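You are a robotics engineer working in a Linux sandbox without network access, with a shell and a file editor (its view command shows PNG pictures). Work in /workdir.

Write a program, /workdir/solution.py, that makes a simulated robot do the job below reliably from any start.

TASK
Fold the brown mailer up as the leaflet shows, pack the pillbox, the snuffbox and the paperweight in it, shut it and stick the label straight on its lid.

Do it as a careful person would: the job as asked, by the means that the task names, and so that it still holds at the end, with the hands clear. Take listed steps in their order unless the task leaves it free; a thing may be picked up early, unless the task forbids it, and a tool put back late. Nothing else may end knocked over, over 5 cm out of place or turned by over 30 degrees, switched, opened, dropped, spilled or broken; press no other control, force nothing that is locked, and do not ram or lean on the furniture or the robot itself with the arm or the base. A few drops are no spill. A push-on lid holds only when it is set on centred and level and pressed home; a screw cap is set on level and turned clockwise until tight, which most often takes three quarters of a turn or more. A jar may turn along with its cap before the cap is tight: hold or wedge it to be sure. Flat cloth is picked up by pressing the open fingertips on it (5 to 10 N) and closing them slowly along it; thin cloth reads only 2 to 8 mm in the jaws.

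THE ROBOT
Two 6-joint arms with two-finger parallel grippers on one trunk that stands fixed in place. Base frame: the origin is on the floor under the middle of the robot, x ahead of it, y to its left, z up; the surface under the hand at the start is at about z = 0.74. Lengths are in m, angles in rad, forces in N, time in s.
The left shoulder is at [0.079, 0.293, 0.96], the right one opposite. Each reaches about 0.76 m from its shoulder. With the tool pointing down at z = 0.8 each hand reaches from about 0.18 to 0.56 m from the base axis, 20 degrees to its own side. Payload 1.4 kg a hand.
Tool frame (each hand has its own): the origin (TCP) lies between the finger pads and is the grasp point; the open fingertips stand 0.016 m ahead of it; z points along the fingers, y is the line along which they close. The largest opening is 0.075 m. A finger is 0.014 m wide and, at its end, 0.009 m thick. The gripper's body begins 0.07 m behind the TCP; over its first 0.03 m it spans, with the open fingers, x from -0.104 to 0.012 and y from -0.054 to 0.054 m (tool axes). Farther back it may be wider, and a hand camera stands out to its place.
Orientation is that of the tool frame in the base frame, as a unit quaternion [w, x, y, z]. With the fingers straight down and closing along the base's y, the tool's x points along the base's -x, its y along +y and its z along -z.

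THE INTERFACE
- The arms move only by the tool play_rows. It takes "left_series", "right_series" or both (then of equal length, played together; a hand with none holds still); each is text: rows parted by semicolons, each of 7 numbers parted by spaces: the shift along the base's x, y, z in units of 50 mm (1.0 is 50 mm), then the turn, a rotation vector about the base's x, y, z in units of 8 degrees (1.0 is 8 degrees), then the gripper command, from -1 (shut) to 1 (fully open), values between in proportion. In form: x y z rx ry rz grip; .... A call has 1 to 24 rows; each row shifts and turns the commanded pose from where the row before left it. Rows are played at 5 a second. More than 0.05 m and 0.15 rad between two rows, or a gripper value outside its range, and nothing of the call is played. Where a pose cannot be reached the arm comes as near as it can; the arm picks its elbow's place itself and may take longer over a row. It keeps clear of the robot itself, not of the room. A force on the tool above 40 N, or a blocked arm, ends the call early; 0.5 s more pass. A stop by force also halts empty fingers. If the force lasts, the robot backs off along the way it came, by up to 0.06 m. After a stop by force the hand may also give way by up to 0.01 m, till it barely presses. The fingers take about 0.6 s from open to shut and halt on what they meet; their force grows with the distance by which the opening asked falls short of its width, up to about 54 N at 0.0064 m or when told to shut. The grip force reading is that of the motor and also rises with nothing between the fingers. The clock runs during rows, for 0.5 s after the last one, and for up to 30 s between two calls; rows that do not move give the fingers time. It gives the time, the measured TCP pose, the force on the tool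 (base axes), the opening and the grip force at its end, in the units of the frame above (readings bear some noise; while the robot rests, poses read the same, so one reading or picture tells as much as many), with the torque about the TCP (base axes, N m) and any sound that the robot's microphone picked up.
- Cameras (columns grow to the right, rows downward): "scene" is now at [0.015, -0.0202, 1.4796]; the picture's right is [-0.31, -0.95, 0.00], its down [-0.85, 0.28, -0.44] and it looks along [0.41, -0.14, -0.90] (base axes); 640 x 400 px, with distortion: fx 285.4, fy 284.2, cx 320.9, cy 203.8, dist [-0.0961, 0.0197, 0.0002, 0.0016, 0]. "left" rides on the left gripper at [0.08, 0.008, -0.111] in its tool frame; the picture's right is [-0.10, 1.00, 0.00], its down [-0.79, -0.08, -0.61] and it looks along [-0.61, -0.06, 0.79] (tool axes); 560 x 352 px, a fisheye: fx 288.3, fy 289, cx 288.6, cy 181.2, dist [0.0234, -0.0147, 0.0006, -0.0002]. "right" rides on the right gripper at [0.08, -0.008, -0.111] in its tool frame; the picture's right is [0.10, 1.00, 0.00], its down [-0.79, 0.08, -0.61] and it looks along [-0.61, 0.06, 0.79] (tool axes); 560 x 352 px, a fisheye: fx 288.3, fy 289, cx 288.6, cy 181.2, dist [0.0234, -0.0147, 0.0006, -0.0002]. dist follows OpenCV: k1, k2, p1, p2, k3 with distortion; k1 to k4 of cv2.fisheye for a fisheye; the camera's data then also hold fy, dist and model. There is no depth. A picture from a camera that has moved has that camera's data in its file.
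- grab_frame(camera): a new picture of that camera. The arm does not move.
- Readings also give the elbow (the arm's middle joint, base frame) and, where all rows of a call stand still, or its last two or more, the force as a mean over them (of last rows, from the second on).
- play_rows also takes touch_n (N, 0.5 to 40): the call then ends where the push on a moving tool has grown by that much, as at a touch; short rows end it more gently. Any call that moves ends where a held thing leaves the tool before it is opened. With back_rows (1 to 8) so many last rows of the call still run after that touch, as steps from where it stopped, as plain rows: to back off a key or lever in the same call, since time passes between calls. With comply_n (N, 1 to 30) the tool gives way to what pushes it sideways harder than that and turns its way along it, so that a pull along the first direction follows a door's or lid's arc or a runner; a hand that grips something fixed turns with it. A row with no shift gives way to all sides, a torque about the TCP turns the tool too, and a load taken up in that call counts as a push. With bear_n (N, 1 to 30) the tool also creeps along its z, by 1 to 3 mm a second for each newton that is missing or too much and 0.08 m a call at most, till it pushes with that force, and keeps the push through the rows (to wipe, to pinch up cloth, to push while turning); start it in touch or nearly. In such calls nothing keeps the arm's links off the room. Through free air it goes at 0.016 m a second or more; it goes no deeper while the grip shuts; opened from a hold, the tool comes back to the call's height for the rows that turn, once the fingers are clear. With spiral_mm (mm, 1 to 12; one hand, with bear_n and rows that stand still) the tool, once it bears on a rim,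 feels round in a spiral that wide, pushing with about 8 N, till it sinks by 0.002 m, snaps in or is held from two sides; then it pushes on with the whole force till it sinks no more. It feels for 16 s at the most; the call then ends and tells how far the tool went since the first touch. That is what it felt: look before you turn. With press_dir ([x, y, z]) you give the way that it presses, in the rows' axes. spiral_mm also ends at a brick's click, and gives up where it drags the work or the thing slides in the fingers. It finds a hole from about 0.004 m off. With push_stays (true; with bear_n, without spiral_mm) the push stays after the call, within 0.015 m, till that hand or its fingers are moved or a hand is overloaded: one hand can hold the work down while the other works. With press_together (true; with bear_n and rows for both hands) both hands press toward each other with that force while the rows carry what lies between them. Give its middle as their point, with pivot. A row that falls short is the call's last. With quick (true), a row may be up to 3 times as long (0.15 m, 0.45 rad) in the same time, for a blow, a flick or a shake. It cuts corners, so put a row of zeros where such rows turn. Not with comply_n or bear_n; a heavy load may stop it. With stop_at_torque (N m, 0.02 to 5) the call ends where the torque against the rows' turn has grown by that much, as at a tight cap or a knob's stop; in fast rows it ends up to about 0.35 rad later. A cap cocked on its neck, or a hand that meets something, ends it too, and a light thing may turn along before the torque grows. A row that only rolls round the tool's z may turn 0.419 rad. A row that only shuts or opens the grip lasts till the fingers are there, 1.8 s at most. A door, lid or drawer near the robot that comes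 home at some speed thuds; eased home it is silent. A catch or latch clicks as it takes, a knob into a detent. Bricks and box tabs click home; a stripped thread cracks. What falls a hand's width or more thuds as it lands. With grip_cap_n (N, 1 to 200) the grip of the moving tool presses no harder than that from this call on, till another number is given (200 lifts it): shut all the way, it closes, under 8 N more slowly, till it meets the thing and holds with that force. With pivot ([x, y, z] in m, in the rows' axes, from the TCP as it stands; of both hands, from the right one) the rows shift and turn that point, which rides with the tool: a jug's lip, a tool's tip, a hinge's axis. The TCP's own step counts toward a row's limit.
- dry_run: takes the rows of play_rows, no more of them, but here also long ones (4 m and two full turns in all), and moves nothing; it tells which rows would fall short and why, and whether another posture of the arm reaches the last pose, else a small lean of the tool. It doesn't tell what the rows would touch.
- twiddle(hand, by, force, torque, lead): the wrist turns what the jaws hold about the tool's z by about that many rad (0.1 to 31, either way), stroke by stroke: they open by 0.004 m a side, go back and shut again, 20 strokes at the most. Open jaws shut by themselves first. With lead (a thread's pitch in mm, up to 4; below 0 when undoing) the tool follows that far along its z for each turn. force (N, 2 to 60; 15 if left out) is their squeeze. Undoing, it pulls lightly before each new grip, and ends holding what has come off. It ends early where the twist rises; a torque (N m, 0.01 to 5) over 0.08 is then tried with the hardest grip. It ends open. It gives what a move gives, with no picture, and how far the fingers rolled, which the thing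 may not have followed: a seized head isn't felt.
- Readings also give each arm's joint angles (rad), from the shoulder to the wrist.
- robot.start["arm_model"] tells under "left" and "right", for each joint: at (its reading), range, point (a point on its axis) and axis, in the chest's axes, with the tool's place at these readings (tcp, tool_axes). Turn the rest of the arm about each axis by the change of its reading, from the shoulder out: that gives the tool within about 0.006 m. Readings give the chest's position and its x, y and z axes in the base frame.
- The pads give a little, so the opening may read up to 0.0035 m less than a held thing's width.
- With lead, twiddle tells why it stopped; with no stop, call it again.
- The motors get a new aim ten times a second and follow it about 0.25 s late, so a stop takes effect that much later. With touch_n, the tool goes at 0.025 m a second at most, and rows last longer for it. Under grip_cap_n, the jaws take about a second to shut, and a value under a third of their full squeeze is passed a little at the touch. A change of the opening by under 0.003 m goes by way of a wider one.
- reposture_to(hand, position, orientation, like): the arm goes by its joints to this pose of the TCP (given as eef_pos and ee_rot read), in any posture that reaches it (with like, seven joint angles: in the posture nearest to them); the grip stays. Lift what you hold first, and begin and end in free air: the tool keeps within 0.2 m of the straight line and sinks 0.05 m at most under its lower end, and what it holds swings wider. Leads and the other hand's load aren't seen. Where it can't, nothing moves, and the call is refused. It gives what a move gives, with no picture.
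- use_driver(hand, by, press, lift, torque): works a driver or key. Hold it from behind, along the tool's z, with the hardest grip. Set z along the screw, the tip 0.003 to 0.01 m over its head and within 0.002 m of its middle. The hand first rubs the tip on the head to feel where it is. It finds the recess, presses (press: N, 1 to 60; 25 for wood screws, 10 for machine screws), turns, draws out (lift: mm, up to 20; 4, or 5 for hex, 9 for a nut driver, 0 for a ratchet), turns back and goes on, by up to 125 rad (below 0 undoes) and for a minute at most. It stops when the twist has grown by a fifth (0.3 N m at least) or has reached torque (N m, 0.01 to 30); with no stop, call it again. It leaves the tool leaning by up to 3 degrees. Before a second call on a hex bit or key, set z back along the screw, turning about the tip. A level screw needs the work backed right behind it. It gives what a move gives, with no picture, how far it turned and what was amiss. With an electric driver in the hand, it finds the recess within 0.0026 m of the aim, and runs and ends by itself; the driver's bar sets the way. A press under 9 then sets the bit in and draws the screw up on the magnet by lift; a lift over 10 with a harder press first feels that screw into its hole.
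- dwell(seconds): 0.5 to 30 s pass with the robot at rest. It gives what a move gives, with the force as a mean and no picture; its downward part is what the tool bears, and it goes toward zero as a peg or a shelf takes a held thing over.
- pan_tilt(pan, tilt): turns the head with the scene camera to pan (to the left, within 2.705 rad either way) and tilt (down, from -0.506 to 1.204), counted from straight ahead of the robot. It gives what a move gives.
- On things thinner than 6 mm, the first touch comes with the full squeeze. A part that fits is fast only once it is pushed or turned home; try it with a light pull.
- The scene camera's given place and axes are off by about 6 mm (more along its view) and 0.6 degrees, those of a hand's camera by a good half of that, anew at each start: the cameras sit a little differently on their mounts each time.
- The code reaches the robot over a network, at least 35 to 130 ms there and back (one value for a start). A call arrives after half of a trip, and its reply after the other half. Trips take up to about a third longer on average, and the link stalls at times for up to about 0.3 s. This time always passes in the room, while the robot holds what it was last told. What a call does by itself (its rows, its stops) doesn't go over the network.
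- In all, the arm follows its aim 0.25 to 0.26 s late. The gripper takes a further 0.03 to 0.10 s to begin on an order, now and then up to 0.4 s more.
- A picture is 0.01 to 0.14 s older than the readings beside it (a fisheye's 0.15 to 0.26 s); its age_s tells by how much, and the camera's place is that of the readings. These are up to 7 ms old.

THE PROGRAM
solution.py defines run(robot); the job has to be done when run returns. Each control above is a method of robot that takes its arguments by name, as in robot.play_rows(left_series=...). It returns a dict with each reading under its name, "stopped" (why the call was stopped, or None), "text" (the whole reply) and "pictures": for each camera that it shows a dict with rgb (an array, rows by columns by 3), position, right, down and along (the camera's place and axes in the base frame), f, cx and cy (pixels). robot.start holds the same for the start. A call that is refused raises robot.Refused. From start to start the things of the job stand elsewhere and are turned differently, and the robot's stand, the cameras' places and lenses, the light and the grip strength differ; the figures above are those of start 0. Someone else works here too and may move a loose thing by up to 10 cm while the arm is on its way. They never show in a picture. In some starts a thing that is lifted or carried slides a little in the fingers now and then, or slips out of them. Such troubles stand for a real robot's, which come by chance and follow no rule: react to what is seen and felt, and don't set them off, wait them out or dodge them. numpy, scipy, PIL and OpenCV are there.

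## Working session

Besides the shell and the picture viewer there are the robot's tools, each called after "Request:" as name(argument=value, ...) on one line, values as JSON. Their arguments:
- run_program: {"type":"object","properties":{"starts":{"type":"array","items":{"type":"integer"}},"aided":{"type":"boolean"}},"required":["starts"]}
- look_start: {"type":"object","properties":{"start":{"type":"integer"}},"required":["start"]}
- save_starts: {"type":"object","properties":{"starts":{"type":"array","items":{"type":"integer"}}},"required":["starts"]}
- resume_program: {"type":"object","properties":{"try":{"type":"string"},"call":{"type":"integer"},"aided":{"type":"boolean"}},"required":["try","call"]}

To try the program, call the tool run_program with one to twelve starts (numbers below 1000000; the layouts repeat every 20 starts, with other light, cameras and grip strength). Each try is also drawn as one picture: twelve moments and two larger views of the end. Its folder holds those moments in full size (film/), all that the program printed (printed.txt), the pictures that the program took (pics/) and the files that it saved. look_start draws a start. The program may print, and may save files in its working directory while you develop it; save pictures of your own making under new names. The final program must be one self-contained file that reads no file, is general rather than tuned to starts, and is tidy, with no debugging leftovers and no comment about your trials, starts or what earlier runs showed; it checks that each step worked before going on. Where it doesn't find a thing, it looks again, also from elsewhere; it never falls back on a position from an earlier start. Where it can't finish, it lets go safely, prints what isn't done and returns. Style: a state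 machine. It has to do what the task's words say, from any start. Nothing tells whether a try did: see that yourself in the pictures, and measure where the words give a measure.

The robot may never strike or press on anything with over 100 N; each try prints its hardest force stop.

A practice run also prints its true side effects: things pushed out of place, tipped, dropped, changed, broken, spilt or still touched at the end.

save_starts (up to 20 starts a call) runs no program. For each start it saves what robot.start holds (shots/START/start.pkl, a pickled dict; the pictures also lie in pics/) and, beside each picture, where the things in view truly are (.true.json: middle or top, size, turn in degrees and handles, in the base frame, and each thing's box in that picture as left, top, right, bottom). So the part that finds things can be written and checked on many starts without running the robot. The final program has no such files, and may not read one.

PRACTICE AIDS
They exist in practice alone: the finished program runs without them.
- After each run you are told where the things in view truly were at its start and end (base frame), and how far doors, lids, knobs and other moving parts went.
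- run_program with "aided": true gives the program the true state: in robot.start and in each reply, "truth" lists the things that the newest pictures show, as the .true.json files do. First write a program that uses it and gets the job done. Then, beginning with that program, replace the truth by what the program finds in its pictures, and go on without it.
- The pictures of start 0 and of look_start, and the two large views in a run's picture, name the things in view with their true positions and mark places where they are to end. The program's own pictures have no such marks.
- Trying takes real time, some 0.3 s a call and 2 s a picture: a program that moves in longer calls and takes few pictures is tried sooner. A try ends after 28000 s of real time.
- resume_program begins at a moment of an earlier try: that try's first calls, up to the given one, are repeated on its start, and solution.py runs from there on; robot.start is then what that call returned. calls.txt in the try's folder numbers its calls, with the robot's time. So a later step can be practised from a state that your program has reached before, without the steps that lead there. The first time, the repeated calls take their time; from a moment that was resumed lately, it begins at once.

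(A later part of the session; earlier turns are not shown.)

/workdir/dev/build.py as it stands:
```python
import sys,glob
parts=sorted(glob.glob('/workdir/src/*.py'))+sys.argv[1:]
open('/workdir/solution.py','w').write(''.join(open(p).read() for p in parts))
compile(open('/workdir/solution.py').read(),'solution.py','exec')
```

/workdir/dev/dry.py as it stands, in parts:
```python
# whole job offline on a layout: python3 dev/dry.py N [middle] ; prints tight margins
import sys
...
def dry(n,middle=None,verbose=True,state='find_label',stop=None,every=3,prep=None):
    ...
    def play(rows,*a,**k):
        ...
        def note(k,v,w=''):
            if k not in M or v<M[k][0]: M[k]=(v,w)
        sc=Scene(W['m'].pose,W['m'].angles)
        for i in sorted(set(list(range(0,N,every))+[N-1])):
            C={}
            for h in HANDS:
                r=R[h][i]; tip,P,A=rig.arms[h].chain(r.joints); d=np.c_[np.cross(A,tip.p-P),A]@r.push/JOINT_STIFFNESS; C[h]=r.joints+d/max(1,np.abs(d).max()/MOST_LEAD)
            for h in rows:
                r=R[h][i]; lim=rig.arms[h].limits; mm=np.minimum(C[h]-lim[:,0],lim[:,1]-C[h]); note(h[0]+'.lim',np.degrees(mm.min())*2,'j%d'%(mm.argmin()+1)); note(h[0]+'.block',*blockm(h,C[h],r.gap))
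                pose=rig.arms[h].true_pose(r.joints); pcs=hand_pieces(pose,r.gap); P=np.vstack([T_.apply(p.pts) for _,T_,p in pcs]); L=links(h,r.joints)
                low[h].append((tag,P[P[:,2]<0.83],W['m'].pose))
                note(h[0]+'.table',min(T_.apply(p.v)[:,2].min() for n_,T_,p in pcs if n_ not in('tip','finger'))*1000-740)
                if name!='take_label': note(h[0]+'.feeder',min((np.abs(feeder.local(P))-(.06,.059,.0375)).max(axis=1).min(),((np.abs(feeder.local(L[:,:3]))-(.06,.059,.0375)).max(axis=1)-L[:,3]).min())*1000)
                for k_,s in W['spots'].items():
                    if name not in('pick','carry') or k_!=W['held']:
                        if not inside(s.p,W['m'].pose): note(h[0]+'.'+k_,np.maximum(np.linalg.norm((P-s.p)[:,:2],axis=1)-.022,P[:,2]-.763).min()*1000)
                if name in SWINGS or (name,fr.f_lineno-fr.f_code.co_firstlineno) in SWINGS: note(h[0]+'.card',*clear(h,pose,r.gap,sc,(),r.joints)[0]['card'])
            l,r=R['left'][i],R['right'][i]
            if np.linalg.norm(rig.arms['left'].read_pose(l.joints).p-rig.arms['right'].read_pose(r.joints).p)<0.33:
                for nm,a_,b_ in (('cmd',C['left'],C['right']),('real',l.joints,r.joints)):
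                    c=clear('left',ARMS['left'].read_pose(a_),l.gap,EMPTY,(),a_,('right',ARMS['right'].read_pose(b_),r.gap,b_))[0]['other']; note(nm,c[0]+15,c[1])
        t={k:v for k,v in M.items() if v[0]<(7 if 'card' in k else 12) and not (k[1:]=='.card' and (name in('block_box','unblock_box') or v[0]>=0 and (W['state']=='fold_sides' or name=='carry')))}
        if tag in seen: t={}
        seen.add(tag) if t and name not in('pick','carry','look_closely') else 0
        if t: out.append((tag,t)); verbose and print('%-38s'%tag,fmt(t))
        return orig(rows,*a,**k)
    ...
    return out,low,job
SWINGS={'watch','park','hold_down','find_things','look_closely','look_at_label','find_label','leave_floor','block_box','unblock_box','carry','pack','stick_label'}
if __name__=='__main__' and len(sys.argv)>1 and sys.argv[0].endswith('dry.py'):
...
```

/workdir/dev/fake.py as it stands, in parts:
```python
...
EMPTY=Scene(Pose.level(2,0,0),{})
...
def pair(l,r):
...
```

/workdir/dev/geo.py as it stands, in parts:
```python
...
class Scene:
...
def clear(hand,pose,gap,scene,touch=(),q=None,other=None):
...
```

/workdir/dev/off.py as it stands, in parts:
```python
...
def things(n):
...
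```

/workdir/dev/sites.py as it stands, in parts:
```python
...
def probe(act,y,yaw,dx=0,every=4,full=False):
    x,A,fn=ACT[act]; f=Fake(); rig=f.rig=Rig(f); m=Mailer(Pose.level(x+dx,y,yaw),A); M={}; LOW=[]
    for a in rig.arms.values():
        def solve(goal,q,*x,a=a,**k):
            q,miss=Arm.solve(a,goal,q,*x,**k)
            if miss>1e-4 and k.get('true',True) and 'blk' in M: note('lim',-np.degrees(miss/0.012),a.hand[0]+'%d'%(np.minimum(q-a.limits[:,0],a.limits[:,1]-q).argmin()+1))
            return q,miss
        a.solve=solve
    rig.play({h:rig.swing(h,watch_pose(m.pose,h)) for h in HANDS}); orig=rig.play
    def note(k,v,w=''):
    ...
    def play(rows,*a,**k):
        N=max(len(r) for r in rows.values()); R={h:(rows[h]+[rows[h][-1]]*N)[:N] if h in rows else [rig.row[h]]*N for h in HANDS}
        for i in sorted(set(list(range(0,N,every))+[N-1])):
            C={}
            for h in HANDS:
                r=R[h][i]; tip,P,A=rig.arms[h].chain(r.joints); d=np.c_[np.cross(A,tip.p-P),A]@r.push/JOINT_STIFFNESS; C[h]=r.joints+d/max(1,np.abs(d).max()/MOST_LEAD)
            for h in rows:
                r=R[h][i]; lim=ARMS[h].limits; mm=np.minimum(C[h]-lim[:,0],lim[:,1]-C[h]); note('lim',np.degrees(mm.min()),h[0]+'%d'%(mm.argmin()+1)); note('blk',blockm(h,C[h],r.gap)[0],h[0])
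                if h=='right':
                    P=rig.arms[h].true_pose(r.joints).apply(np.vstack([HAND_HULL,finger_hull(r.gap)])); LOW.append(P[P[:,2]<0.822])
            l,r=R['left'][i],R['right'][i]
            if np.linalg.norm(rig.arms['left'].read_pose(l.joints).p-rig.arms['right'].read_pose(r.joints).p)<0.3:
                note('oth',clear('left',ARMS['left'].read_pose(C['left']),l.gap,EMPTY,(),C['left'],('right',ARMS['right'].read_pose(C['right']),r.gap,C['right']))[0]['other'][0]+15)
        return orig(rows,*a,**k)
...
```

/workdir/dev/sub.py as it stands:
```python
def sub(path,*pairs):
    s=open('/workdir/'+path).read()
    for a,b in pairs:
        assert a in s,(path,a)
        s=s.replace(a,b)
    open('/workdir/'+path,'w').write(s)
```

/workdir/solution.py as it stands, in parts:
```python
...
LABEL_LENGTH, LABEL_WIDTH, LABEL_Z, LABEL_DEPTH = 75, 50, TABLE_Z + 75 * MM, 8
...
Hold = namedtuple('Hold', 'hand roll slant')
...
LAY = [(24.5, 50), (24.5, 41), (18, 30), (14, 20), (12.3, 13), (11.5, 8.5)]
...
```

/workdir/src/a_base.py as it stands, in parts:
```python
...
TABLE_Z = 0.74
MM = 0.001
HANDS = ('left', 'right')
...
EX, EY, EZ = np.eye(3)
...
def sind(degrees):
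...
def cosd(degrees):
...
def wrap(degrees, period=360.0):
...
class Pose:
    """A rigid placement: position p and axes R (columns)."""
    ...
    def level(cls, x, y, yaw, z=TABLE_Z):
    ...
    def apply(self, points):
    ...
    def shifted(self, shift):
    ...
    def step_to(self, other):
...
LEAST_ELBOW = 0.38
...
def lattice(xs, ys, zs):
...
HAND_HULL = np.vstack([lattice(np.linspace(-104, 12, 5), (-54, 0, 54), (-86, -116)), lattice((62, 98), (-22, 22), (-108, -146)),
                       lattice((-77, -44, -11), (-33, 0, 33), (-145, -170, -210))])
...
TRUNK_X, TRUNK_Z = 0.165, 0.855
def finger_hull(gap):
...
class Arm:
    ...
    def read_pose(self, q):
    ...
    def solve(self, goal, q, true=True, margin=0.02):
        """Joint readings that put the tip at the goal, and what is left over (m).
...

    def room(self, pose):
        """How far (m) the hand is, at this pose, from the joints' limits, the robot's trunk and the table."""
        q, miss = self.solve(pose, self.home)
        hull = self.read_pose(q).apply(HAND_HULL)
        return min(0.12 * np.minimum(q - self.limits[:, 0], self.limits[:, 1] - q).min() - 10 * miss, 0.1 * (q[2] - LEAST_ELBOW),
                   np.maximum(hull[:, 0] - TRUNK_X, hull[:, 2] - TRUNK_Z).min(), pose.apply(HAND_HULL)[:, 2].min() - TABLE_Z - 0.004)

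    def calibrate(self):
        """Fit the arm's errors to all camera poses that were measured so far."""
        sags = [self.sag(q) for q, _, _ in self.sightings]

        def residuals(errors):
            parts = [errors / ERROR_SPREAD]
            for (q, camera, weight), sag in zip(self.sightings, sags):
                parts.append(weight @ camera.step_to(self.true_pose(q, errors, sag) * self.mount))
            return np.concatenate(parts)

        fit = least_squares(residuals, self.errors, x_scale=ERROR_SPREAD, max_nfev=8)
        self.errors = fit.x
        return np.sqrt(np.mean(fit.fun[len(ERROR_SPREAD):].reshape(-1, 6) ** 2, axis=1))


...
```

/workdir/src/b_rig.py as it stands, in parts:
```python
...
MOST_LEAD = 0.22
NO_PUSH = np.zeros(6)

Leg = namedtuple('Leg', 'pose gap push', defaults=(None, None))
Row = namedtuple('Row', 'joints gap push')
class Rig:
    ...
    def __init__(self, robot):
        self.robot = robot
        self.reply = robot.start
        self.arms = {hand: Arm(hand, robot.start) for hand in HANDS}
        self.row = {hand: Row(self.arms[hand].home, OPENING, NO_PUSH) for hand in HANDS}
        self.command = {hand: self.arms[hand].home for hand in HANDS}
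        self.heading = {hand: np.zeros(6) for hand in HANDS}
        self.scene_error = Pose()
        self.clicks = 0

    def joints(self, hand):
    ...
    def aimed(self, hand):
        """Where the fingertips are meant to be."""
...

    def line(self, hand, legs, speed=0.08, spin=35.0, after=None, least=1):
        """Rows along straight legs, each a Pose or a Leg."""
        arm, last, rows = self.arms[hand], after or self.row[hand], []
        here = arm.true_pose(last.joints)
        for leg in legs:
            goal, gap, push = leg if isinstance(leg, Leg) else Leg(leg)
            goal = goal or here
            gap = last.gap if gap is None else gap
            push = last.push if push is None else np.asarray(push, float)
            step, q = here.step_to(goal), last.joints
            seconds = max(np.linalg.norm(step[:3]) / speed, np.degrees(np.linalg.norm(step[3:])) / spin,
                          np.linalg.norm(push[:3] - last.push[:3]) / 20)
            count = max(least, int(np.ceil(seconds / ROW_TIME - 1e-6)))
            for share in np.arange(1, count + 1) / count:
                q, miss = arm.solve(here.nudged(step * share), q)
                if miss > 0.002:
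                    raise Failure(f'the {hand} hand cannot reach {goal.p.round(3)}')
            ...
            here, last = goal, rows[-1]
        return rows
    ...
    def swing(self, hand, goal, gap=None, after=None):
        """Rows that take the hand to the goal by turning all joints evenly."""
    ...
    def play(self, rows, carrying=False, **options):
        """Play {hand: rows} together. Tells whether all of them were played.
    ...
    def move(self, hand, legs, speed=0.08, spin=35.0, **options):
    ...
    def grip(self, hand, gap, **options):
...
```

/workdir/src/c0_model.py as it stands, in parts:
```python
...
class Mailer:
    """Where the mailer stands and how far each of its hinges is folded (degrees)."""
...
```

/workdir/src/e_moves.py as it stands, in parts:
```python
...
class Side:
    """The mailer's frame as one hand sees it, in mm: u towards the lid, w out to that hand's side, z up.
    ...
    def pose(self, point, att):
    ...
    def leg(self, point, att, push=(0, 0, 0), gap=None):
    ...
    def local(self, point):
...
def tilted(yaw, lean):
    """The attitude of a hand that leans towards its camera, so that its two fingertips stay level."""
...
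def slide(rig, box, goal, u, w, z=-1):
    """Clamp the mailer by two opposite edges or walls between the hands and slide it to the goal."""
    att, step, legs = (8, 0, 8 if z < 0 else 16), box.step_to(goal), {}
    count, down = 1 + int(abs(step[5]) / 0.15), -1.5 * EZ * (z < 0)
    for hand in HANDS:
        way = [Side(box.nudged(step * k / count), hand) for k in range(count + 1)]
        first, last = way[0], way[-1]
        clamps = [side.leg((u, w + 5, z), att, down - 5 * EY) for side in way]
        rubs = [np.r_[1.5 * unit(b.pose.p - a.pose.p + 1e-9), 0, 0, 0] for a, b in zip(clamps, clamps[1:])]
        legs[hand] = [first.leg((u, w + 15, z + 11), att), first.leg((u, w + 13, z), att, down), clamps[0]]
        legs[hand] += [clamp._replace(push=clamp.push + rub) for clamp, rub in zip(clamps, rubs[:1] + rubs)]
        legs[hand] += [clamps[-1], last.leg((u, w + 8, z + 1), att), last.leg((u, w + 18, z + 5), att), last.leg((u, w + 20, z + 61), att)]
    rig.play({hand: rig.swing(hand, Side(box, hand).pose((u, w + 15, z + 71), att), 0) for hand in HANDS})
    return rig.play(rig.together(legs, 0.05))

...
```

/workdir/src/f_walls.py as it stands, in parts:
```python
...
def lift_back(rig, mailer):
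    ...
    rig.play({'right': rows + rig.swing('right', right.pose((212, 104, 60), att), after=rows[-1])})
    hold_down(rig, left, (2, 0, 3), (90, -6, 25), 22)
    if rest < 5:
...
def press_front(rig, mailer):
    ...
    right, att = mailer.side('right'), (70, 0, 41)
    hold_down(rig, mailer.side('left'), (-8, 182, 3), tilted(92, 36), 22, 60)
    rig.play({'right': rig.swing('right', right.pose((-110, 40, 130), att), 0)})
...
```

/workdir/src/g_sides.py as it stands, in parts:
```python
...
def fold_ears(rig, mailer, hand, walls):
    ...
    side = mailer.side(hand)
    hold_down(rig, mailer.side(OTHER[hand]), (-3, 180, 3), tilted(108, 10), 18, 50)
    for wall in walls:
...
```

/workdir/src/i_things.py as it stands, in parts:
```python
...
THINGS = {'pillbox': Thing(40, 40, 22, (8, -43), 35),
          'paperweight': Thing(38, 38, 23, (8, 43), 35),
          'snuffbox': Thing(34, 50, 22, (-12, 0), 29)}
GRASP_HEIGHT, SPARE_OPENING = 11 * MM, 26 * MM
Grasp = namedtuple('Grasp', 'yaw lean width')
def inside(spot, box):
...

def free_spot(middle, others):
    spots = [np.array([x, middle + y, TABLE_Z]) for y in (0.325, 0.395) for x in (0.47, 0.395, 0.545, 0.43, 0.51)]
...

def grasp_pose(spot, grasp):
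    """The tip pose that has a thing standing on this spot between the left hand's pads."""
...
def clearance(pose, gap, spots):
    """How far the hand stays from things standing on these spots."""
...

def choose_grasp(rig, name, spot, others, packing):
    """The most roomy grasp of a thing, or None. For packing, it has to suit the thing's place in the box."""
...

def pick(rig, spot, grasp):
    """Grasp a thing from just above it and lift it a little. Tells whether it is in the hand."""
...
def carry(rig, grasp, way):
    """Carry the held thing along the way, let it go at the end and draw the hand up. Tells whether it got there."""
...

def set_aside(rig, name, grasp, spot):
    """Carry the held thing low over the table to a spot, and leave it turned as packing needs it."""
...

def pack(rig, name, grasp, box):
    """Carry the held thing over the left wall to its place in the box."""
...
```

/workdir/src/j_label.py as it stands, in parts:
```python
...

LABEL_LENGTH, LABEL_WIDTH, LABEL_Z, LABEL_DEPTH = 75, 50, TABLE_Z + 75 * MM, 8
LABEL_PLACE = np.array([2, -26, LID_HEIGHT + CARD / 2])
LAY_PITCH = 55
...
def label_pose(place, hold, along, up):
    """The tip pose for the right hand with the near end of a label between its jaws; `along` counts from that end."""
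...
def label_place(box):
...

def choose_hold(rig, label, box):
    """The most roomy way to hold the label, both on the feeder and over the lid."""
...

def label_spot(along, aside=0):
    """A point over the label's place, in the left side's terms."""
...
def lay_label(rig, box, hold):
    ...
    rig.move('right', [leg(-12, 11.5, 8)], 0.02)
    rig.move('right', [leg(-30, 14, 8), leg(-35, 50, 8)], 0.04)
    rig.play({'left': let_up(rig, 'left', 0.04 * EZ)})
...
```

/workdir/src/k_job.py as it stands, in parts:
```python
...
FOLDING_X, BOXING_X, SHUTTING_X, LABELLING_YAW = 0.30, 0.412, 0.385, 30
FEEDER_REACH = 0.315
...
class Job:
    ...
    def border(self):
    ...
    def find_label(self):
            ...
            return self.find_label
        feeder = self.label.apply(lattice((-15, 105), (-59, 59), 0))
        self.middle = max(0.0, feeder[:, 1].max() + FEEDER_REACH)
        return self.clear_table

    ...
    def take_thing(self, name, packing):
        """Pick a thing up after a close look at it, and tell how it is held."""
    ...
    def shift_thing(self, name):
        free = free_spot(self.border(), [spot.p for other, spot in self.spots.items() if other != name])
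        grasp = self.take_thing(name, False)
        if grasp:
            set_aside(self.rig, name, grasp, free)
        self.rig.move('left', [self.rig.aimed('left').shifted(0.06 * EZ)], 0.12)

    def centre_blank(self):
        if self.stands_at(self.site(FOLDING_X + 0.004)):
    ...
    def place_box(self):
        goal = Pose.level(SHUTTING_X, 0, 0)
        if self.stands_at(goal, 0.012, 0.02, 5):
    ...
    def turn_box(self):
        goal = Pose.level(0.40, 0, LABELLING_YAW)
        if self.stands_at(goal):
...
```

```bash
cd /workdir; python3 - <<'E'
exec(open('dev/sub.py').read())
s=open('src/a_base.py').read(); a,b=s.index('    def room('),s.index('    def calibrate(')
s=s[:a]+'''    def room(self, pose):
        """How far (m) the hand is, at this pose, from the joints' limits, the robot's trunk and the table."""
        q, miss = self.solve(pose, self.home)
        hull = self.read_pose(q).apply(HAND_HULL)
        joints = min(np.min(q - self.limits[:, 0]), np.min(self.limits[:, 1] - q), q[2] - LEAST_ELBOW)
        return min(0.12 * joints - 10 * miss, np.maximum(hull[:, 0] - TRUNK_X, hull[:, 2] - TRUNK_Z).min(),
                   pose.apply(HAND_HULL)[:, 2].min() - TABLE_Z - 0.004)

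'''+s[b:]
open('src/a_base.py','w').write(s)
E
cat > /tmp/t.py <<'E'
exec(open('/workdir/dev/sites.py').read())
a=ARMS['right']
sl=range(-75,76,15)
print('                ',*['%6d'%s for s in sl])
def row(L,roll,keys,pitches):
    out=[]
    for s in sl:
        b=max((min(a.room(label_pose(L,Hold(roll,s,p),*k)) for k in keys),p) for p in pitches)
        out.append('%3d/%2d'%(b[0]*1000,b[1]) if b[0]>-0.02 else '     .')
    return out
for n in (10,12,14,19,5,16):
    t=things(n)['label']; L=Pose.level(*t['centre'][:2],t['yaw']+90,LABEL_Z)
    for roll in (-90,90): print('%2d %4d %4d %3d'%(n,L.p[0]*1000,L.yaw,roll),*row(L,roll,((-12,5),(10,4),(25,90)),(25,35,45,55)))
for x,yaw in ((0.40,0),(0.40,30),(0.43,0),(0.43,30),(0.43,-15)):
    for roll in (-90,90): print('bx %4d %4d %3d'%(x*1000,yaw,roll),*row(label_place(Pose.level(x,0,yaw)),roll,(LAY[-1],(-35,14),(8,70)),(55,)))
E
python3 /tmp/t.py
```

```text
                    -75    -60    -45    -30    -15      0     15     30     45     60     75
10  309   10 -90      .      .  -8/35  19/25  21/25  20/25  15/25  10/25   1/25 -12/25 -12/25
10  309   10  90      .      .      .      .      .      . -19/25  -3/25  -7/25   1/25 -14/55
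12  251  -35 -90      .      .      .      .      .      .      .      .      .      .      .
12  251  -35  90      .      .      .  -4/25  13/25  19/25  14/25  15/25   0/25      .      .
14  334  -25 -90 -14/55 -10/25   2/25  -1/25   0/25      .      .      .      .      .      .
14  334  -25  90   5/25  -4/25  -1/25  14/25  27/25  42/25  46/25  44/35   7/35      .      .
19  326   10 -90      .      .  11/45  36/25  30/25  27/25  26/25  16/25   3/25   1/25   7/35
19  326   10  90      .      .      .      .      . -14/25   9/25   4/25  10/25   9/25 -14/55
 5  345   14 -90      .      . -11/45  29/45  47/25  47/25  41/25  30/25  11/25  -3/25  -5/25
 5  345   14  90      .      .      .      .      .      . -19/25  -3/25   2/25   9/25 -14/55
16  346   22 -90      .      .  -1/35  39/45  51/25  47/25  41/25  22/25   3/25  -5/25  -2/25
16  346   22  90      .      .      .      .      .      .  -8/25   1/25   0/25   9/25 -14/55
bx  400    0 -90      .  -9/55  -1/55  10/55  -5/55      .      .      .      .      .      .
bx  400    0  90 -11/55  -5/55   6/55   9/55  20/55  27/55  20/55  23/55 -15/55      .      .
bx  400   30 -90      .  -9/55  10/55  30/55  34/55  24/55  29/55   7/55 -16/55      .      .
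bx  400   30  90 -17/55   3/55  40/55  28/55  27/55  27/55  13/55  13/55  -1/55  -9/55      .
bx  430    0 -90      .  -9/55   9/55  15/55   0/55 -17/55      .      .      .      .      .
bx  430    0  90  -6/55   0/55  24/55  37/55  32/55  36/55  36/55  30/55 -14/55      .      .
bx  430   30 -90      .  -9/55  10/55  30/55  49/55  41/55  42/55  20/55  -7/55      .      .
bx  430   30  90 -19/55   0/55  37/55  42/55  40/55  42/55  35/55  13/55  10/55  -9/55      .
bx  430  -15 -90      . -10/55  -1/55 -13/55      .      .      .      .      .      .      .
bx  430  -15  90 -16/55  -1/55  19/55  28/55  31/55  37/55  35/55 -11/55      .      .      .
```

```bash
cd /workdir; python3 - <<'E'
exec(open('dev/sub.py').read())
sub('src/b_rig.py',("        self.clicks = 0\n","        self.feeder = None\n        self.clicks = 0\n"),
("    def line(self","""    def room(self, hand, poses):
        \"\"\"The least room (m) that a hand has at these poses, the label feeder included.\"\"\"
        hull = self.feeder.local(np.vstack([pose.apply(np.vstack([HAND_HULL, finger_hull(0)])) for pose in poses]))
        return min((np.abs(hull) - FEEDER_SIZE / 2).max(axis=1).min(), *(self.arms[hand].room(pose) for pose in poses))

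    def line(self"""),("NO_PUSH = np.zeros(6)\n","NO_PUSH = np.zeros(6)\nFEEDER_SIZE = np.array([120, 118, 75]) * MM\n"))
sub('src/e_moves.py',("""    att, step, legs = (8, 0, 8 if z < 0 else 16), box.step_to(goal), {}
""","""    step, legs, above = box.step_to(goal), {}, {}
"""),("""        first, last = way[0], way[-1]
""","""        first, last = way[0], way[-1]
        att = max(((yaw, ahead, 8 if z < 0 else 16) for ahead in (0, -8, 8, -15, 15) for yaw in (8, 0, 16)),
                  key=lambda att: min(0.02, rig.room(hand, [first.pose((u, w + 15, z), att), last.pose((u, w + 15, z), att)])))
        above[hand] = rig.swing(hand, first.pose((u, w + 15, z + 71), att), 0)
"""),("""    rig.play({hand: rig.swing(hand, Side(box, hand).pose((u, w + 15, z + 71), att), 0) for hand in HANDS})
""","""    rig.play(above)
"""))
sub('src/g_sides.py',("tilted(108, 10)","tilted(108, 16)"))
s=open('src/i_things.py').read()
a,b=s.index('def free_spot'),s.index('def grasp_pose'); s=s[:a]+s[b:]
a,b=s.index('def choose_grasp'),s.index('def pick(')
s=s[:a]+'''def grasp_room(rig, spot, grasp, others):
    pose = grasp_pose(spot, grasp)
    room = min(rig.room('left', [pose, pose.shifted(0.036 * EZ)]), 1.5 * clearance(pose, grasp.width + SPARE_OPENING, others), 0.022)
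    return room - 0.00003 * abs(grasp.yaw + 15) - 0.00004 * abs(grasp.lean - 30)


def choose_grasp(rig, name, spot, others, packing):
    """The most roomy grasp of a thing, or None. For packing, it has to suit the thing's place in the box."""
    thing = THINGS[name]
    if thing.width == thing.length:
        ways = [(yaw, thing.width) for yaw in range(-105, 61, 15)]
    else:
        ways = [(wrap(spot.yaw + 90 * k), thing.width if k % 2 else thing.length) for k in range(4) if k % 2 or not packing]
    grasps = [Grasp(yaw, lean, width * MM) for yaw, width in ways for lean in ([thing.lean] if packing else [30, 15, 0, -15, 38, 45])]
    room, grasp = max((grasp_room(rig, spot.p, grasp, others) - 0.2 * (grasp.width - thing.width * MM), grasp) for grasp in grasps)
    return grasp if room > (0.008 if packing else -0.015) else None


def choose_aside(rig, name, grasp, middle, others):
    """Where to set a thing down so that it is out of the way and stands as packing needs it."""
    thing, best = THINGS[name], (-np.inf, None)
    yaws = (-15, -50, -90, 20) if thing.width == thing.length else (-15, -40, 10) if grasp.width < 0.04 else (-90, -70, 60)
    for rank, (y, x) in enumerate((y, x) for y in (0.325, 0.395) for x in (0.47, 0.395, 0.545, 0.43, 0.51)):
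        spot = np.array([x, middle + y, TABLE_Z])
        for yaw in yaws if all(np.linalg.norm(spot - other) > 0.068 for other in others) else ():
            room = grasp_room(rig, spot, grasp._replace(yaw=yaw), others) - 0.001 * rank
            if room > best[0]:
                best = room, grasp_pose(spot, grasp._replace(yaw=yaw))
    return best[1]


'''+s[b:]
a,b=s.index('def set_aside'),s.index('def pack('); s=s[:a]+s[b:]
open('src/i_things.py','w').write(s)
sub('src/k_job.py',("""        free = free_spot(self.border(), [spot.p for other, spot in self.spots.items() if other != name])
        grasp = self.take_thing(name, False)
        if grasp:
            set_aside(self.rig, name, grasp, free)
        self.rig.move('left', [self.rig.aimed('left').shifted(0.06 * EZ)], 0.12)
""","""        grasp = self.take_thing(name, False)
        if grasp:
            goal = choose_aside(self.rig, name, grasp, self.border(), [spot.p for other, spot in self.spots.items() if other != name])
            carry(self.rig, grasp, [goal.shifted(0.036 * EZ), goal])
        self.rig.move('left', [self.rig.aimed('left') * Pose((0, 0, -0.04))], 0.12)
"""),("""        feeder = self.label.apply(lattice((-15, 105), (-59, 59), 0))
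        self.middle = max(0.0, feeder[:, 1].max() + FEEDER_REACH)
""","""        self.rig.feeder = self.label * Pose((0.0453, 0, -FEEDER_SIZE[2] / 2))
        self.middle = max(0.0, self.rig.feeder.apply(lattice((-60, 60), (-59, 59), 0))[:, 1].max() + FEEDER_REACH)
"""),("goal = Pose.level(SHUTTING_X, 0, 0)","goal = Pose.level(SHUTTING_X, max(0.0, self.middle - 0.09), 0)"),("Pose.level(0.40, 0, LABELLING_YAW)","Pose.level(0.415, 0, LABELLING_YAW)"))
s=open('src/j_label.py').read(); a,b=s.index('def choose_hold'),s.index('def label_spot')
s=s[:a]+'''def scoop(label, hold):
    """Legs that bring the lower finger under the label's free end, and lift that end while the jaws shut."""
    finger, jaws = np.array([sind(hold.pitch), -cosd(hold.pitch)]), np.array([cosd(hold.pitch), sind(hold.pitch)])
    wide, bend = max(20, (7 - LABEL_DEPTH * finger[1]) / jaws[1]), 0.66 * (90 - hold.pitch)
    touch = LABEL_DEPTH * finger
    tips = [((-5, 30), wide + 6), ((-5, touch[1] - 4), wide + 6), (touch - (0, 4), wide + 6)]
    tips += [(touch + OVERHANG * np.array([1 - cosd(bend * share), sind(bend * share)]), wide * (1 - share)) for share in (0, 0.5, 1)]
    return [Leg(label_pose(label, hold, *(tip + gap / 2 * jaws)), gap * MM) for tip, gap in tips]


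def choose_hold(rig, label, box):
    """The flattest way to hold the label that leaves room, both on the feeder and over the lid."""
    arm, best = rig.arms['right'], (-0.012, None)
    for roll in (-90, 90):
        for slant in range(-30, 31, 15):
            laying = Hold(roll, slant, LAY_PITCH)
            laid = min(arm.room(label_pose(label_place(box), laying, *key)) for key in (LAY[-1], (-25, 14), (8, 70)))
            for pitch in (55, 45, 35, 25) if laid > best[0] else ():
                hold = laying._replace(pitch=pitch)
                poses = [leg.pose for leg in scoop(label, hold)[1:3]] + [label_pose(label, hold, 25, 90)]
                score = min(laid, 0.016, *map(arm.room, poses)) - 0.00008 * abs(slant) - 0.0005 * (LAY_PITCH - pitch) - 0.002 * (roll > 0)
                if score > best[0]:
                    best = score, hold
    return best[1]


def take_label(rig, label, hold):
    """Pinch the label's free end and peel it off the feeder."""
    legs = scoop(label, hold)
    rows = rig.swing('right', legs[0].pose.shifted(0.03 * EZ), legs[0].gap)
    rig.play({'right': rows + rig.line('right', legs[:3], 0.04, after=rows[-1])})
    rig.move('right', legs[3:], 0.008)
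    rig.grip('right', 0)
    rig.move('right', [label_pose(label, hold, *key) for key in ((17, 27), (25, 55), (25, 90))], 0.04)


'''+s[b:]
s=s.replace("LABEL_DEPTH = 75, 50, TABLE_Z + 75 * MM, 8","LABEL_DEPTH, OVERHANG = 75, 50, TABLE_Z + 75 * MM, 8, 24").replace("[leg(-30, 14, 8), leg(-35, 50, 8)]","[leg(-25, 14, 8), leg(-25, 50, 8)]")
open('src/j_label.py','w').write(s)
sub('dev/sites.py',("m=Mailer(Pose.level(x+dx","rig.feeder=Pose((9,9,9)); m=Mailer(Pose.level(x+dx"))
sub('dev/dry.py',("if not inside(s.p,W['m'].pose):","if W['state'] not in('turn_box','place_box') and not inside(s.p,W['m'].pose):"),("'watch','park',","'park',"),("('cmd',C['left'],C['right']),('real',l.joints,r.joints)","('cmd',C['left'],C['right']),('real',l.joints,r.joints)"),
("note(h[0]+'.lim',np.degrees(mm.min())*2,'j%d'%(mm.argmin()+1))","note(h[0]+'.lim',np.degrees(mm.min())*2+12*(mm.argmin()==5),'j%d'%(mm.argmin()+1))"))
E
(python3 dev/dry.py 14 > /tmp/d14.txt; python3 dev/sites.py wing_l,wing_r,tuck,shut '(-.03,0,.03,.06)' '(0,)' > /tmp/d1.txt) & (python3 dev/dry.py 3 > /tmp/d3.txt;python3 dev/dry.py 12 > /tmp/d12.txt) ; wait; cat /tmp/d1.txt /tmp/d14.txt /tmp/d3.txt /tmp/d12.txt
```

```text
wing_l      yaw   0 |  -2l4  38r  10 |   2l6  38r  12 |   6l6  38r  12 |  10l6  38r  12
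wing_r      yaw   0 |   6r6  38l  12 |   2r6  38l  11 |  -2r4  38l  11 |  -6r4  38l  20
tuck        yaw   0 |  14r4  38r  53 |  17r4  38r  54 |  18r4  37r  54 |  14r4  36r  54
shut        yaw   0 |  19r4  53r  65 |  21r4  54r  65 |  22r4  55r  65 |  22r4  55r  65
  pick snuffbox [355. 329. 740.] Grasp(yaw=58.0, lean=30, width=0.034)
lift_back_wall/lift_edge:17            real 6(link)
lift_front_wall/lift_front:10          r.block 7(link)
raise_front_wall/hold_down:6           l.paperweight 9()
raise_front_wall/press_over:16         l.paperweight 9()
raise_front_wall/press_over:19         l.paperweight 9()
raise_front_wall/press_front:6         l.paperweight 9()
fold_sides/hold_down:6                 l.card 0(link)
fold_sides/leave_floor:2               l.card 0(link)
  pick pillbox [218. 499. 740.] Grasp(yaw=0, lean=-15, width=0.04)
pack_things/pick:4                     l.block 8(cam)
pack_things/pick:5                     l.block 8(cam)
pack_things/shift_thing:5              l.lim 2(j4)
pack_things/watch:3                    l.lim 6(j4)
  pick pillbox [395.  514.7 740. ] Grasp(yaw=-60, lean=35, width=0.04)
pack_things/look_closely:1             l.block 7(cam)
  pick paperweight [376. 444. 740.] Grasp(yaw=-15, lean=35, width=0.038)
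  pick snuffbox [470.  444.7 740. ] Grasp(yaw=-15.0, lean=29, width=0.034)
fold_wings/block_box:5                 r.feeder 7()
fold_wings/unblock_box:1               r.feeder 11()
stick_label/hold_down:6                l.card -2(tip/lid)
stick_label/lay_label:9                cmd 4(body)
stick_label/lay_label:10               cmd 2(body)
stick_label/lay_label:11               cmd 2(body)
stick_label/lay_label:12               cmd 4(body)
stick_label/stick_label:4              cmd 9(body) real 9(body)
layout 14 middle 0.120 Hold(roll=90, slant=15, pitch=55)
  pick pillbox [456. 249. 740.] Grasp(yaw=-15, lean=30, width=0.04)
  pick snuffbox [718. 213. 740.] Grasp(yaw=-47.0, lean=45, width=0.034)
clear_table/pick:4                     l.table 5()
clear_table/pick:5                     l.table 5()
  pick paperweight [605. 156. 740.] Grasp(yaw=-15, lean=30, width=0.038)
lift_back_wall/lift_edge:14            real 2(link)
lift_back_wall/lift_edge:17            real -13(link)
lift_front_wall/lift_front:10          r.block 7(link)
raise_front_wall/hold_down:6           l.snuffbox 9()
raise_front_wall/press_over:16         l.snuffbox 9()
raise_front_wall/press_over:19         l.snuffbox 9()
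raise_front_wall/press_front:6         l.snuffbox 9()
  pick pillbox [470. 325. 740.] Grasp(yaw=-15, lean=35, width=0.04)
  pick paperweight [545. 325. 740.] Grasp(yaw=-30, lean=35, width=0.038)
  pick snuffbox [395. 325. 740.] Grasp(yaw=-15.0, lean=29, width=0.034)
fold_wings/fold_wing:14                real 11(cam)
stick_label/hold_down:6                l.card -2(tip/lid)
layout 3 middle 0.000 Hold(roll=-90, slant=0, pitch=55)
  pick pillbox [279. 430. 740.] Grasp(yaw=-15, lean=-15, width=0.04)
  pick paperweight [383. 391. 740.] Grasp(yaw=-15, lean=30, width=0.038)
  pick snuffbox [295. 307. 740.] Grasp(yaw=77.0, lean=30, width=0.034)
lift_back_wall/lift_edge:17            real 7(link)
lift_front_wall/lift_front:10          r.block 7(link)
raise_front_wall/hold_down:6           l.paperweight 9()
raise_front_wall/press_over:16         l.paperweight 9()
raise_front_wall/press_over:19         l.paperweight 9()
raise_front_wall/press_front:6         l.paperweight 9()
fold_sides/hold_down:6                 l.card -1(link)
fold_sides/leave_floor:2               l.card -1(link)
  pick pillbox [470.  446.8 740. ] Grasp(yaw=-15, lean=35, width=0.04)
  pick paperweight [395.  446.8 740. ] Grasp(yaw=-15, lean=35, width=0.038)
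  pick snuffbox [545.  446.8 740. ] Grasp(yaw=-15.0, lean=29, width=0.034)
take_label/take_label:4                r.block 1(finger)
take_label/take_label:5                r.block 4(finger)
stick_label/hold_down:6                l.card -2(tip/lid)
stick_label/lay_label:10               cmd 9(body)
stick_label/lay_label:11               cmd 9(body)
stick_label/lay_label:12               cmd 10(body)
layout 12 middle 0.122 Hold(roll=90, slant=0, pitch=25)
```

```bash
cd /workdir; python3 - <<'E'
exec(open('dev/sub.py').read())
sub('dev/sites.py',("                note('oth',","                note('oth',clear('left',ARMS['left'].read_pose(l.joints),l.gap,EMPTY,(),l.joints,('right',ARMS['right'].read_pose(r.joints),r.gap,r.joints))[0]['other'][0]+15)\n                note('oth',"))
E
cat > /tmp/t.py <<'E'
exec(open('/workdir/dev/sites.py').read())
_h=hold_down; OV={}
def hold_down(rig,side,point,att,*a): 
    return _h(rig,side,OV.get('p',point),OV.get('a',att),*a)
if sys.argv[1]=='a':
  for p,a in (((0,0,3),(90,-18,25)),((6,0,3),(90,-14,30)),((6,0,3),(90,-10,34)),((6,0,3),(80,-12,30)),((6,0,3),(100,-12,30)),((10,0,3),(90,-14,36))):
    OV.update(p=p,a=a); print(p,a,*['| '+probe('lift_back',y,0) for y in (0,0.14)])
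  OV.clear()
  for l in (31,26):
    OV.update(a=tilted(92,l)); print(l,*['| '+probe('press_front',y,0) for y in (0,0.14)])
else:
  box=Pose.level(0.415,0,30); L=Side(box,'left'); place=label_place(box); sc=Scene(box,EARS|{'lid':90,'tuck':90})
  for att in ((85,8,34),(85,16,34),(85,8,44),(85,16,44),(100,16,40),(70,16,40),(70,24,34)):
    out=[]
    for hold in (Hold(-90,0,55),Hold(-90,-30,55),Hold(-90,15,55),Hold(90,0,55),Hold(90,15,55),Hold(90,30,55),Hold(90,-15,55)):
        out.append('%3d'%min(pair(L.leg(label_spot(47),att,-10*EZ),Leg(label_pose(place,hold,12,10),0))))
    print(att,*out,'room %d %d'%tuple(ARMS['left'].room(L.pose(label_spot(66)+z*EZ,att))*1000 for z in (0,50)))
E
python3 /tmp/t.py a > /tmp/a.txt & python3 /tmp/t.py b; wait; cat /tmp/a.txt
```

```text
(85, 8, 34)  18  19  17  14   5  -2  18 room 85 122
(85, 16, 34)  26  24  25  24  17   5  25 room 81 108
(85, 8, 44)  25  23  22  14   5  -7  24 room 60 110
(85, 16, 44)  26  23  25  26  17   3  25 room 56 106
(100, 16, 40)  23  21  23  20  12   1  22 room 64 114
(70, 16, 40)  25  24  23  25  17   4  26 room 73 112
(70, 24, 34)  25  24  23  25  23   9  26 room 84 89
(0, 0, 3) (90, -18, 25) |  18r4   3l  19 |  -1r4  -6l  22
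(6, 0, 3) (90, -14, 30) |  18r4  15l  20 |  -1r4   2l  31
(6, 0, 3) (90, -10, 34) |  18r4  20l  27 |  -1r4  11l  43
(6, 0, 3) (80, -12, 30) |  18r4  15l  14 |  -1r4  10l  30
(6, 0, 3) (100, -12, 30) |  18r4   7l  21 |  -1r4  -2l  31
(10, 0, 3) (90, -14, 36) |  18r4  21l  38 |  -1r4   7l  48
31 |  31l4  56r  38 |   5l6  56r  36
26 |  31l4  56r  31 |   9l6  56r  27
```

```bash
cd /workdir; python3 - <<'E'
exec(open('dev/sub.py').read())
sub('src/f_walls.py',("(2, 0, 3), (90, -6, 25), 22)","(8, 0, 3), (90, -8, 35), 22)"),("tilted(92, 36)","tilted(92, 32)"))
sub('src/j_label.py',("(85, 8, 34)","(75, 20, 36)"))
E
python3 dev/build.py dev/harness.py
```

```text
(no output)
```

Request:
run_program(starts=[0,12,3], aided=true)

```text
start 0: the program ran to its end; ended at 927 s after 526 calls; force stops 3, the hardest at 40 N; side effects: none; picture: runs/084_start0/film.png
truly, at the start (base frame, m): brown mailer middle [0.33, -0.073, 0.741], turned -83.0 degrees; pillbox middle [0.241, 0.11, 0.751], turned -53.0 degrees; brown mailer inside top [0.333, -0.073, 0.743], turned -83.0 degrees; snuffbox middle [0.573, 0.23, 0.751], turned 42.0 degrees; paperweight middle [0.346, 0.192, 0.751], turned 153.0 degrees; label middle [0.425, -0.435, 0.815], turned -109.0 degrees; brown mailer right outer wall middle [0.344, -0.198, 0.741], turned to -0.0 degrees (shut 90.0, open 0.0); brown mailer right wall top middle [0.348, -0.229, 0.741], turned to -0.0 degrees (shut 90.0, open 0.0); brown mailer right back ear middle [0.42, -0.181, 0.741], turned to 0.0 degrees (shut 90.0, open 0.0); brown mailer right inner wall middle [0.351, -0.259, 0.741], turned to -0.0 degrees (shut 90.0, open 0.0); brown mailer left inner wall middle [0.308, 0.113, 0.742], turned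 to 0.0 degrees (shut 90.0, open 0.0); brown mailer right front ear middle [0.266, -0.199, 0.741], turned to -0.0 degrees (shut 90.0, open 0.0); brown mailer left wall top middle [0.311, 0.083, 0.741], turned to -0.0 degrees (shut 90.0, open 0.0); brown mailer back wall middle [0.408, -0.064, 0.741], turned to 0.0 degrees (shut 90.0, open 0.0); brown mailer left back ear middle [0.393, 0.052, 0.741], turned to 0.0 degrees (shut 90.0, open 0.0); brown mailer left outer wall middle [0.315, 0.052, 0.741], turned to -0.0 degrees (shut 90.0, open 0.0)
truly, at the end (base frame, m): label middle [0.433, -0.022, 0.796], turned -60.0 degrees; label feeder middle [0.468, -0.45, 0.777], turned -109.0 degrees; brown mailer left wall top middle [0.368, 0.08, 0.797], turned to 81.3 degrees (shut 90.0, open 0.0); brown mailer left outer wall middle [0.366, 0.083, 0.769], turned to 89.5 degrees (shut 90.0, open 0.0); brown mailer left inner wall middle [0.37, 0.077, 0.771], turned to 97.9 degrees (shut 90.0, open 0.0); brown mailer left lid wing middle [0.373, 0.074, 0.774], turned to 88.9 degrees (shut 90.0, open 0.0); brown mailer left front ear middle [0.34, 0.064, 0.77], turned to 89.4 degrees (shut 90.0, open 0.0); brown mailer right front ear middle [0.436, -0.101, 0.77], turned to 89.4 degrees (shut 90.0, open 0.0); brown mailer right wall top middle [0.464, -0.084, 0.797], turned to 81.7 degrees (shut 90.0, open 0.0); brown mailer right outer wall middle [0.466, -0.087, 0.769], turned to 89.5 degrees (shut 90.0, open 0.0); brown mailer right inner wall middle [0.463, -0.081, 0.771], turned to 97.5 degrees (shut 90.0, open 0.0); brown mailer right lid wing middle [0.461, -0.077, 0.774], turned to 88.9 degrees (shut 90.0, open 0.0); brown mailer front wall middle [0.369, -0.03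, 0.769], turned to 82.7 degrees (shut 90.0, open 0.0)
truly, parts that move: brown mailer right outer wall turns from 90 (shut) to 0 (open) degrees: -0 at the start, -0 to 90.5 on the way, 89.5 at the end; brown mailer right wall top turns from 90 (shut) to 0 (open) degrees: -0 at the start, -0.5 to 99.1 on the way, 81.7 at the end; brown mailer right back ear turns from 90 (shut) to 0 (open) degrees: 0 at the start, -47.5 to 153.3 on the way, 89.4 at the end; brown mailer right inner wall turns from 90 (shut) to 0 (open) degrees: -0 at the start, -0 to 110.5 on the way, 97.5 at the end; brown mailer left inner wall turns from 90 (shut) to 0 (open) degrees: 0 at the start, -0.1 to 111.1 on the way, 97.9 at the end; brown mailer right front ear turns from 90 (shut) to 0 (open) degrees: -0 at the start, -23.2 to 148.8 on the way, 89.4 at the end; brown mailer left wall top turns from 90 (shut) to 0 (open) degrees: -0 at the start, -0.6 to 99.2 on the way, 81.3 at the end; brown mailer back wall turns from 90 (shut) to 0 (open) degrees: 0 at the start, 0 to 151.4 on the way, 91.4 at the end
end at None t=926 real=1272 cpu=58 F=83 B=91 lid=91 tuck=88 LFe=89 LBe=89 Lw=89 Lo=90 Lt=81 Li=98 RFe=89 RBe=89 Rw=89 Ro=90 Rt=82 Ri=98 | (416.2 -2.0 30.4)
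repeats {'clear the table': 3, 'slide the blank into place': 2, 'roll in the right wall': 4, 'roll in the left wall': 3, 'pack the paperweight': 2}

start 12: the program ran to its end; ended at 224 s after 158 calls; force stops 0; side effects: none; picture: runs/084_start12/film.png
truly, at the start (base frame, m): brown mailer middle [0.285, 0.063, 0.741], turned -117.0 degrees; pillbox middle [0.279, 0.43, 0.751], turned 85.0 degrees; brown mailer inside top [0.289, 0.061, 0.743], turned -117.0 degrees; snuffbox middle [0.295, 0.307, 0.751], turned -13.0 degrees; paperweight middle [0.383, 0.391, 0.751], turned -144.0 degrees; label middle [0.251, -0.25, 0.815], turned -125.0 degrees; label feeder middle [0.288, -0.276, 0.777], turned -125.0 degrees; brown mailer left inner wall middle [0.37, 0.23, 0.741], turned to -0.0 degrees (shut 90.0, open 0.0); brown mailer left wall top middle [0.357, 0.203, 0.741], turned to -0.0 degrees (shut 90.0, open 0.0); brown mailer left front ear middle [0.27, 0.203, 0.741], turned to -0.0 degrees (shut 90.0, open 0.0); brown mailer left outer wall middle [0.343, 0.175, 0.741], turned to -0.0 degrees (shut 90.0, open 0.0); brown mailer left back ear middle [0.408, 0.132, 0.741], turned to 0.0 degrees (shut 90.0, open 0.0); brown mailer right lid wing middle [0.376, -0.103, 0.741], turned to 0.0 degrees (shut 90.0, open 0.0); brown mailer right inner wall middle [0.2, -0.103, 0.741], turned to 0.0 degrees (shut 90.0, open 0.0); brown mailer right back ear middle [0.301, -0.076, 0.741], turned to 0.0 degrees (shut 90.0, open 0.0); brown mailer right wall top middle [0.214, -0.076, 0.741], turned to -0.0 degrees (shut 90.0, open 0.0)
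truly, at the end (base frame, m): brown mailer middle [0.259, 0.039, 0.742], turned -109.0 degrees; pillbox middle [0.469, 0.447, 0.751], turned 131.0 degrees; brown mailer inside top [0.263, 0.038, 0.743], turned -109.0 degrees; snuffbox middle [0.542, 0.449, 0.751], turned -105.0 degrees; paperweight middle [0.393, 0.447, 0.751], turned -144.0 degrees; label middle [0.251, -0.25, 0.815], turned -125.0 degrees; brown mailer left inner wall middle [0.321, 0.216, 0.742], turned to -0.0 degrees (shut 90.0, open 0.0); brown mailer left wall top middle [0.311, 0.187, 0.742], turned to 0.0 degrees (shut 90.0, open 0.0); brown mailer right wall top middle [0.207, -0.109, 0.742], turned to 0.0 degrees (shut 90.0, open 0.0); brown mailer right back ear middle [0.293, -0.097, 0.742], turned to 0.0 degrees (shut 90.0, open 0.0); brown mailer right outer wall middle [0.217, -0.08, 0.742], turned to 0.0 degrees (shut 90.0, open 0.0); brown mailer right inner wall middle [0.197, -0.137, 0.742], turned to 0.0 degrees (shut 90.0, open 0.0); brown mailer left outer wall middle [0.3, 0.158, 0.742], turned to 0.0 degrees (shut 90.0, open 0.0); brown mailer left front ear middle [0.224, 0.176, 0.742], turned to 0.0 degrees (shut 90.0, open 0.0); label feeder middle [0.288, -0.276, 0.777], turned -125.0 degrees; brown mailer left back ear middle [0.371, 0.125, 0.742], turned to 0.0 degrees (shut 90.0, open 0.0)
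truly, parts that move: brown mailer left inner wall turns from 90 (shut) to 0 (open) degrees: -0 at the start, -0 to -0 on the way, -0 at the end; brown mailer left wall top turns from 90 (shut) to 0 (open) degrees: -0 at the start, -0 to -0 on the way, 0 at the end; brown mailer left front ear turns from 90 (shut) to 0 (open) degrees: -0 at the start, -0 to -0 on the way, 0 at the end; brown mailer left outer wall turns from 90 (shut) to 0 (open) degrees: -0 at the start, -0 to -0 on the way, 0 at the end; brown mailer left back ear turns from 90 (shut) to 0 (open) degrees: 0 at the start, 0 to 0.1 on the way, 0 at the end; brown mailer right lid wing turns from 90 (shut) to 0 (open) degrees: 0 at the start, 0 to 0.2 on the way, 0.2 at the end; brown mailer right inner wall turns from 90 (shut) to 0 (open) degrees: 0 at the start, 0 to 0 on the way, 0 at the end; brown mailer right back ear turns from 90 (shut) to 0 (open) degrees: 0 at the start, 0 to 0.1 on the way, 0 at the end
FAILURE centre_blank could not slide the blank into place
end at centre_blank t=224 real=311 cpu=33  | (258.8 39.3 -19.3)
repeats {'clear the table': 3, 'slide the blank into place': 6}

start 3: the program ran to its end; ended at 915 s after 496 calls; force stops 0; side effects: none; picture: runs/084_start3/film.png
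truly, at the start (base frame, m): brown mailer middle [0.41, -0.106, 0.741], turned -65.0 degrees; pillbox middle [0.456, 0.249, 0.751], turned -122.0 degrees; brown mailer inside top [0.414, -0.104, 0.743], turned -65.0 degrees; snuffbox middle [0.718, 0.213, 0.751], turned 43.0 degrees; paperweight middle [0.605, 0.156, 0.751], turned -146.0 degrees; label middle [0.408, -0.481, 0.815], turned -69.0 degrees; label feeder middle [0.451, -0.465, 0.777], turned -69.0 degrees; brown mailer right front ear middle [0.388, -0.245, 0.741], turned to -0.0 degrees (shut 90.0, open 0.0); brown mailer right inner wall middle [0.488, -0.276, 0.741], turned to 0.0 degrees (shut 90.0, open 0.0); brown mailer right wall top middle [0.475, -0.249, 0.741], turned to -0.0 degrees (shut 90.0, open 0.0); brown mailer right outer wall middle [0.463, -0.221, 0.741], turned to -0.0 degrees (shut 90.0, open 0.0); brown mailer left inner wall middle [0.332, 0.064, 0.741], turned to -0.0 degrees (shut 90.0, open 0.0); brown mailer front wall middle [0.338, -0.139, 0.741], turned to 0.0 degrees (shut 90.0, open 0.0)
truly, at the end (base frame, m): brown mailer middle [0.347, 0.023, 0.741], turned -111.0 degrees; snuffbox middle [0.338, 0.028, 0.754], turned 68.0 degrees; paperweight middle [0.375, 0.063, 0.754], turned -150.0 degrees; label middle [0.408, -0.481, 0.815], turned -69.0 degrees; brown mailer tuck flap middle [0.295, 0.043, 0.85], turned to 39.9 degrees (shut 90.0, open 0.0); brown mailer left lid wing middle [0.377, 0.105, 0.808], turned to 87.9 degrees (shut 90.0, open 0.0); brown mailer right lid wing middle [0.313, -0.058, 0.808], turned to 87.9 degrees (shut 90.0, open 0.0); brown mailer right wall top middle [0.313, -0.066, 0.797], turned to 81.1 degrees (shut 90.0, open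 0.0); brown mailer left wall top middle [0.382, 0.111, 0.797], turned to 80.9 degrees (shut 90.0, open 0.0); brown mailer right outer wall middle [0.311, -0.069, 0.769], turned to 89.6 degrees (shut 90.0, open 0.0); brown mailer lid middle [0.356, 0.02, 0.825], turned to 54.3 degrees (shut 90.0, open 0.0); brown mailer left outer wall middle [0.383, 0.115, 0.769], turned to 89.6 degrees (shut 90.0, open 0.0); brown mailer front wall middle [0.3, 0.041, 0.769], turned to 91.4 degrees (shut 90.0, open 0.0); label feeder middle [0.451, -0.465, 0.777], turned -69.0 degrees
truly, parts that move: brown mailer right front ear turns from 90 (shut) to 0 (open) degrees: -0 at the start, -24.7 to 148 on the way, 89.4 at the end; brown mailer right inner wall turns from 90 (shut) to 0 (open) degrees: 0 at the start, -0.1 to 110.4 on the way, 98 at the end; brown mailer right wall top turns from 90 (shut) to 0 (open) degrees: -0 at the start, -0.4 to 99.3 on the way, 81.1 at the end; brown mailer right outer wall turns from 90 (shut) to 0 (open) degrees: -0 at the start, -0.1 to 90.5 on the way, 89.6 at the end; brown mailer left inner wall turns from 90 (shut) to 0 (open) degrees: -0 at the start, -0.1 to 110.7 on the way, 98.3 at the end; brown mailer front wall turns from 90 (shut) to 0 (open) degrees: 0 at the start, -0.1 to 147.1 on the way, 91.4 at the end; brown mailer right back ear turns from 90 (shut) to 0 (open) degrees: 0 at the start, -46 to 150.2 on the way, 89.4 at the end; brown mailer left front ear turns from 90 (shut) to 0 (open) degrees: -0 at the start, -24.7 to 147.9 on the way, 89.4 at the end
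FAILURE shut_lid could not shut the lid
end at shut_lid t=915 real=1253 cpu=55 F=91 B=91 lid=54 tuck=40 LFe=89 LBe=89 Lw=88 Lo=90 Lt=81 Li=98 RFe=89 RBe=89 Rw=88 Ro=90 Rt=81 Ri=98 | (347.2 22.8 -21.3)
repeats {'clear the table': 3, 'slide the blank into place': 3, 'push the mailer away': 2, 'roll in the right wall': 4, 'roll in the left wall': 3, 'shut the lid': 4}
```

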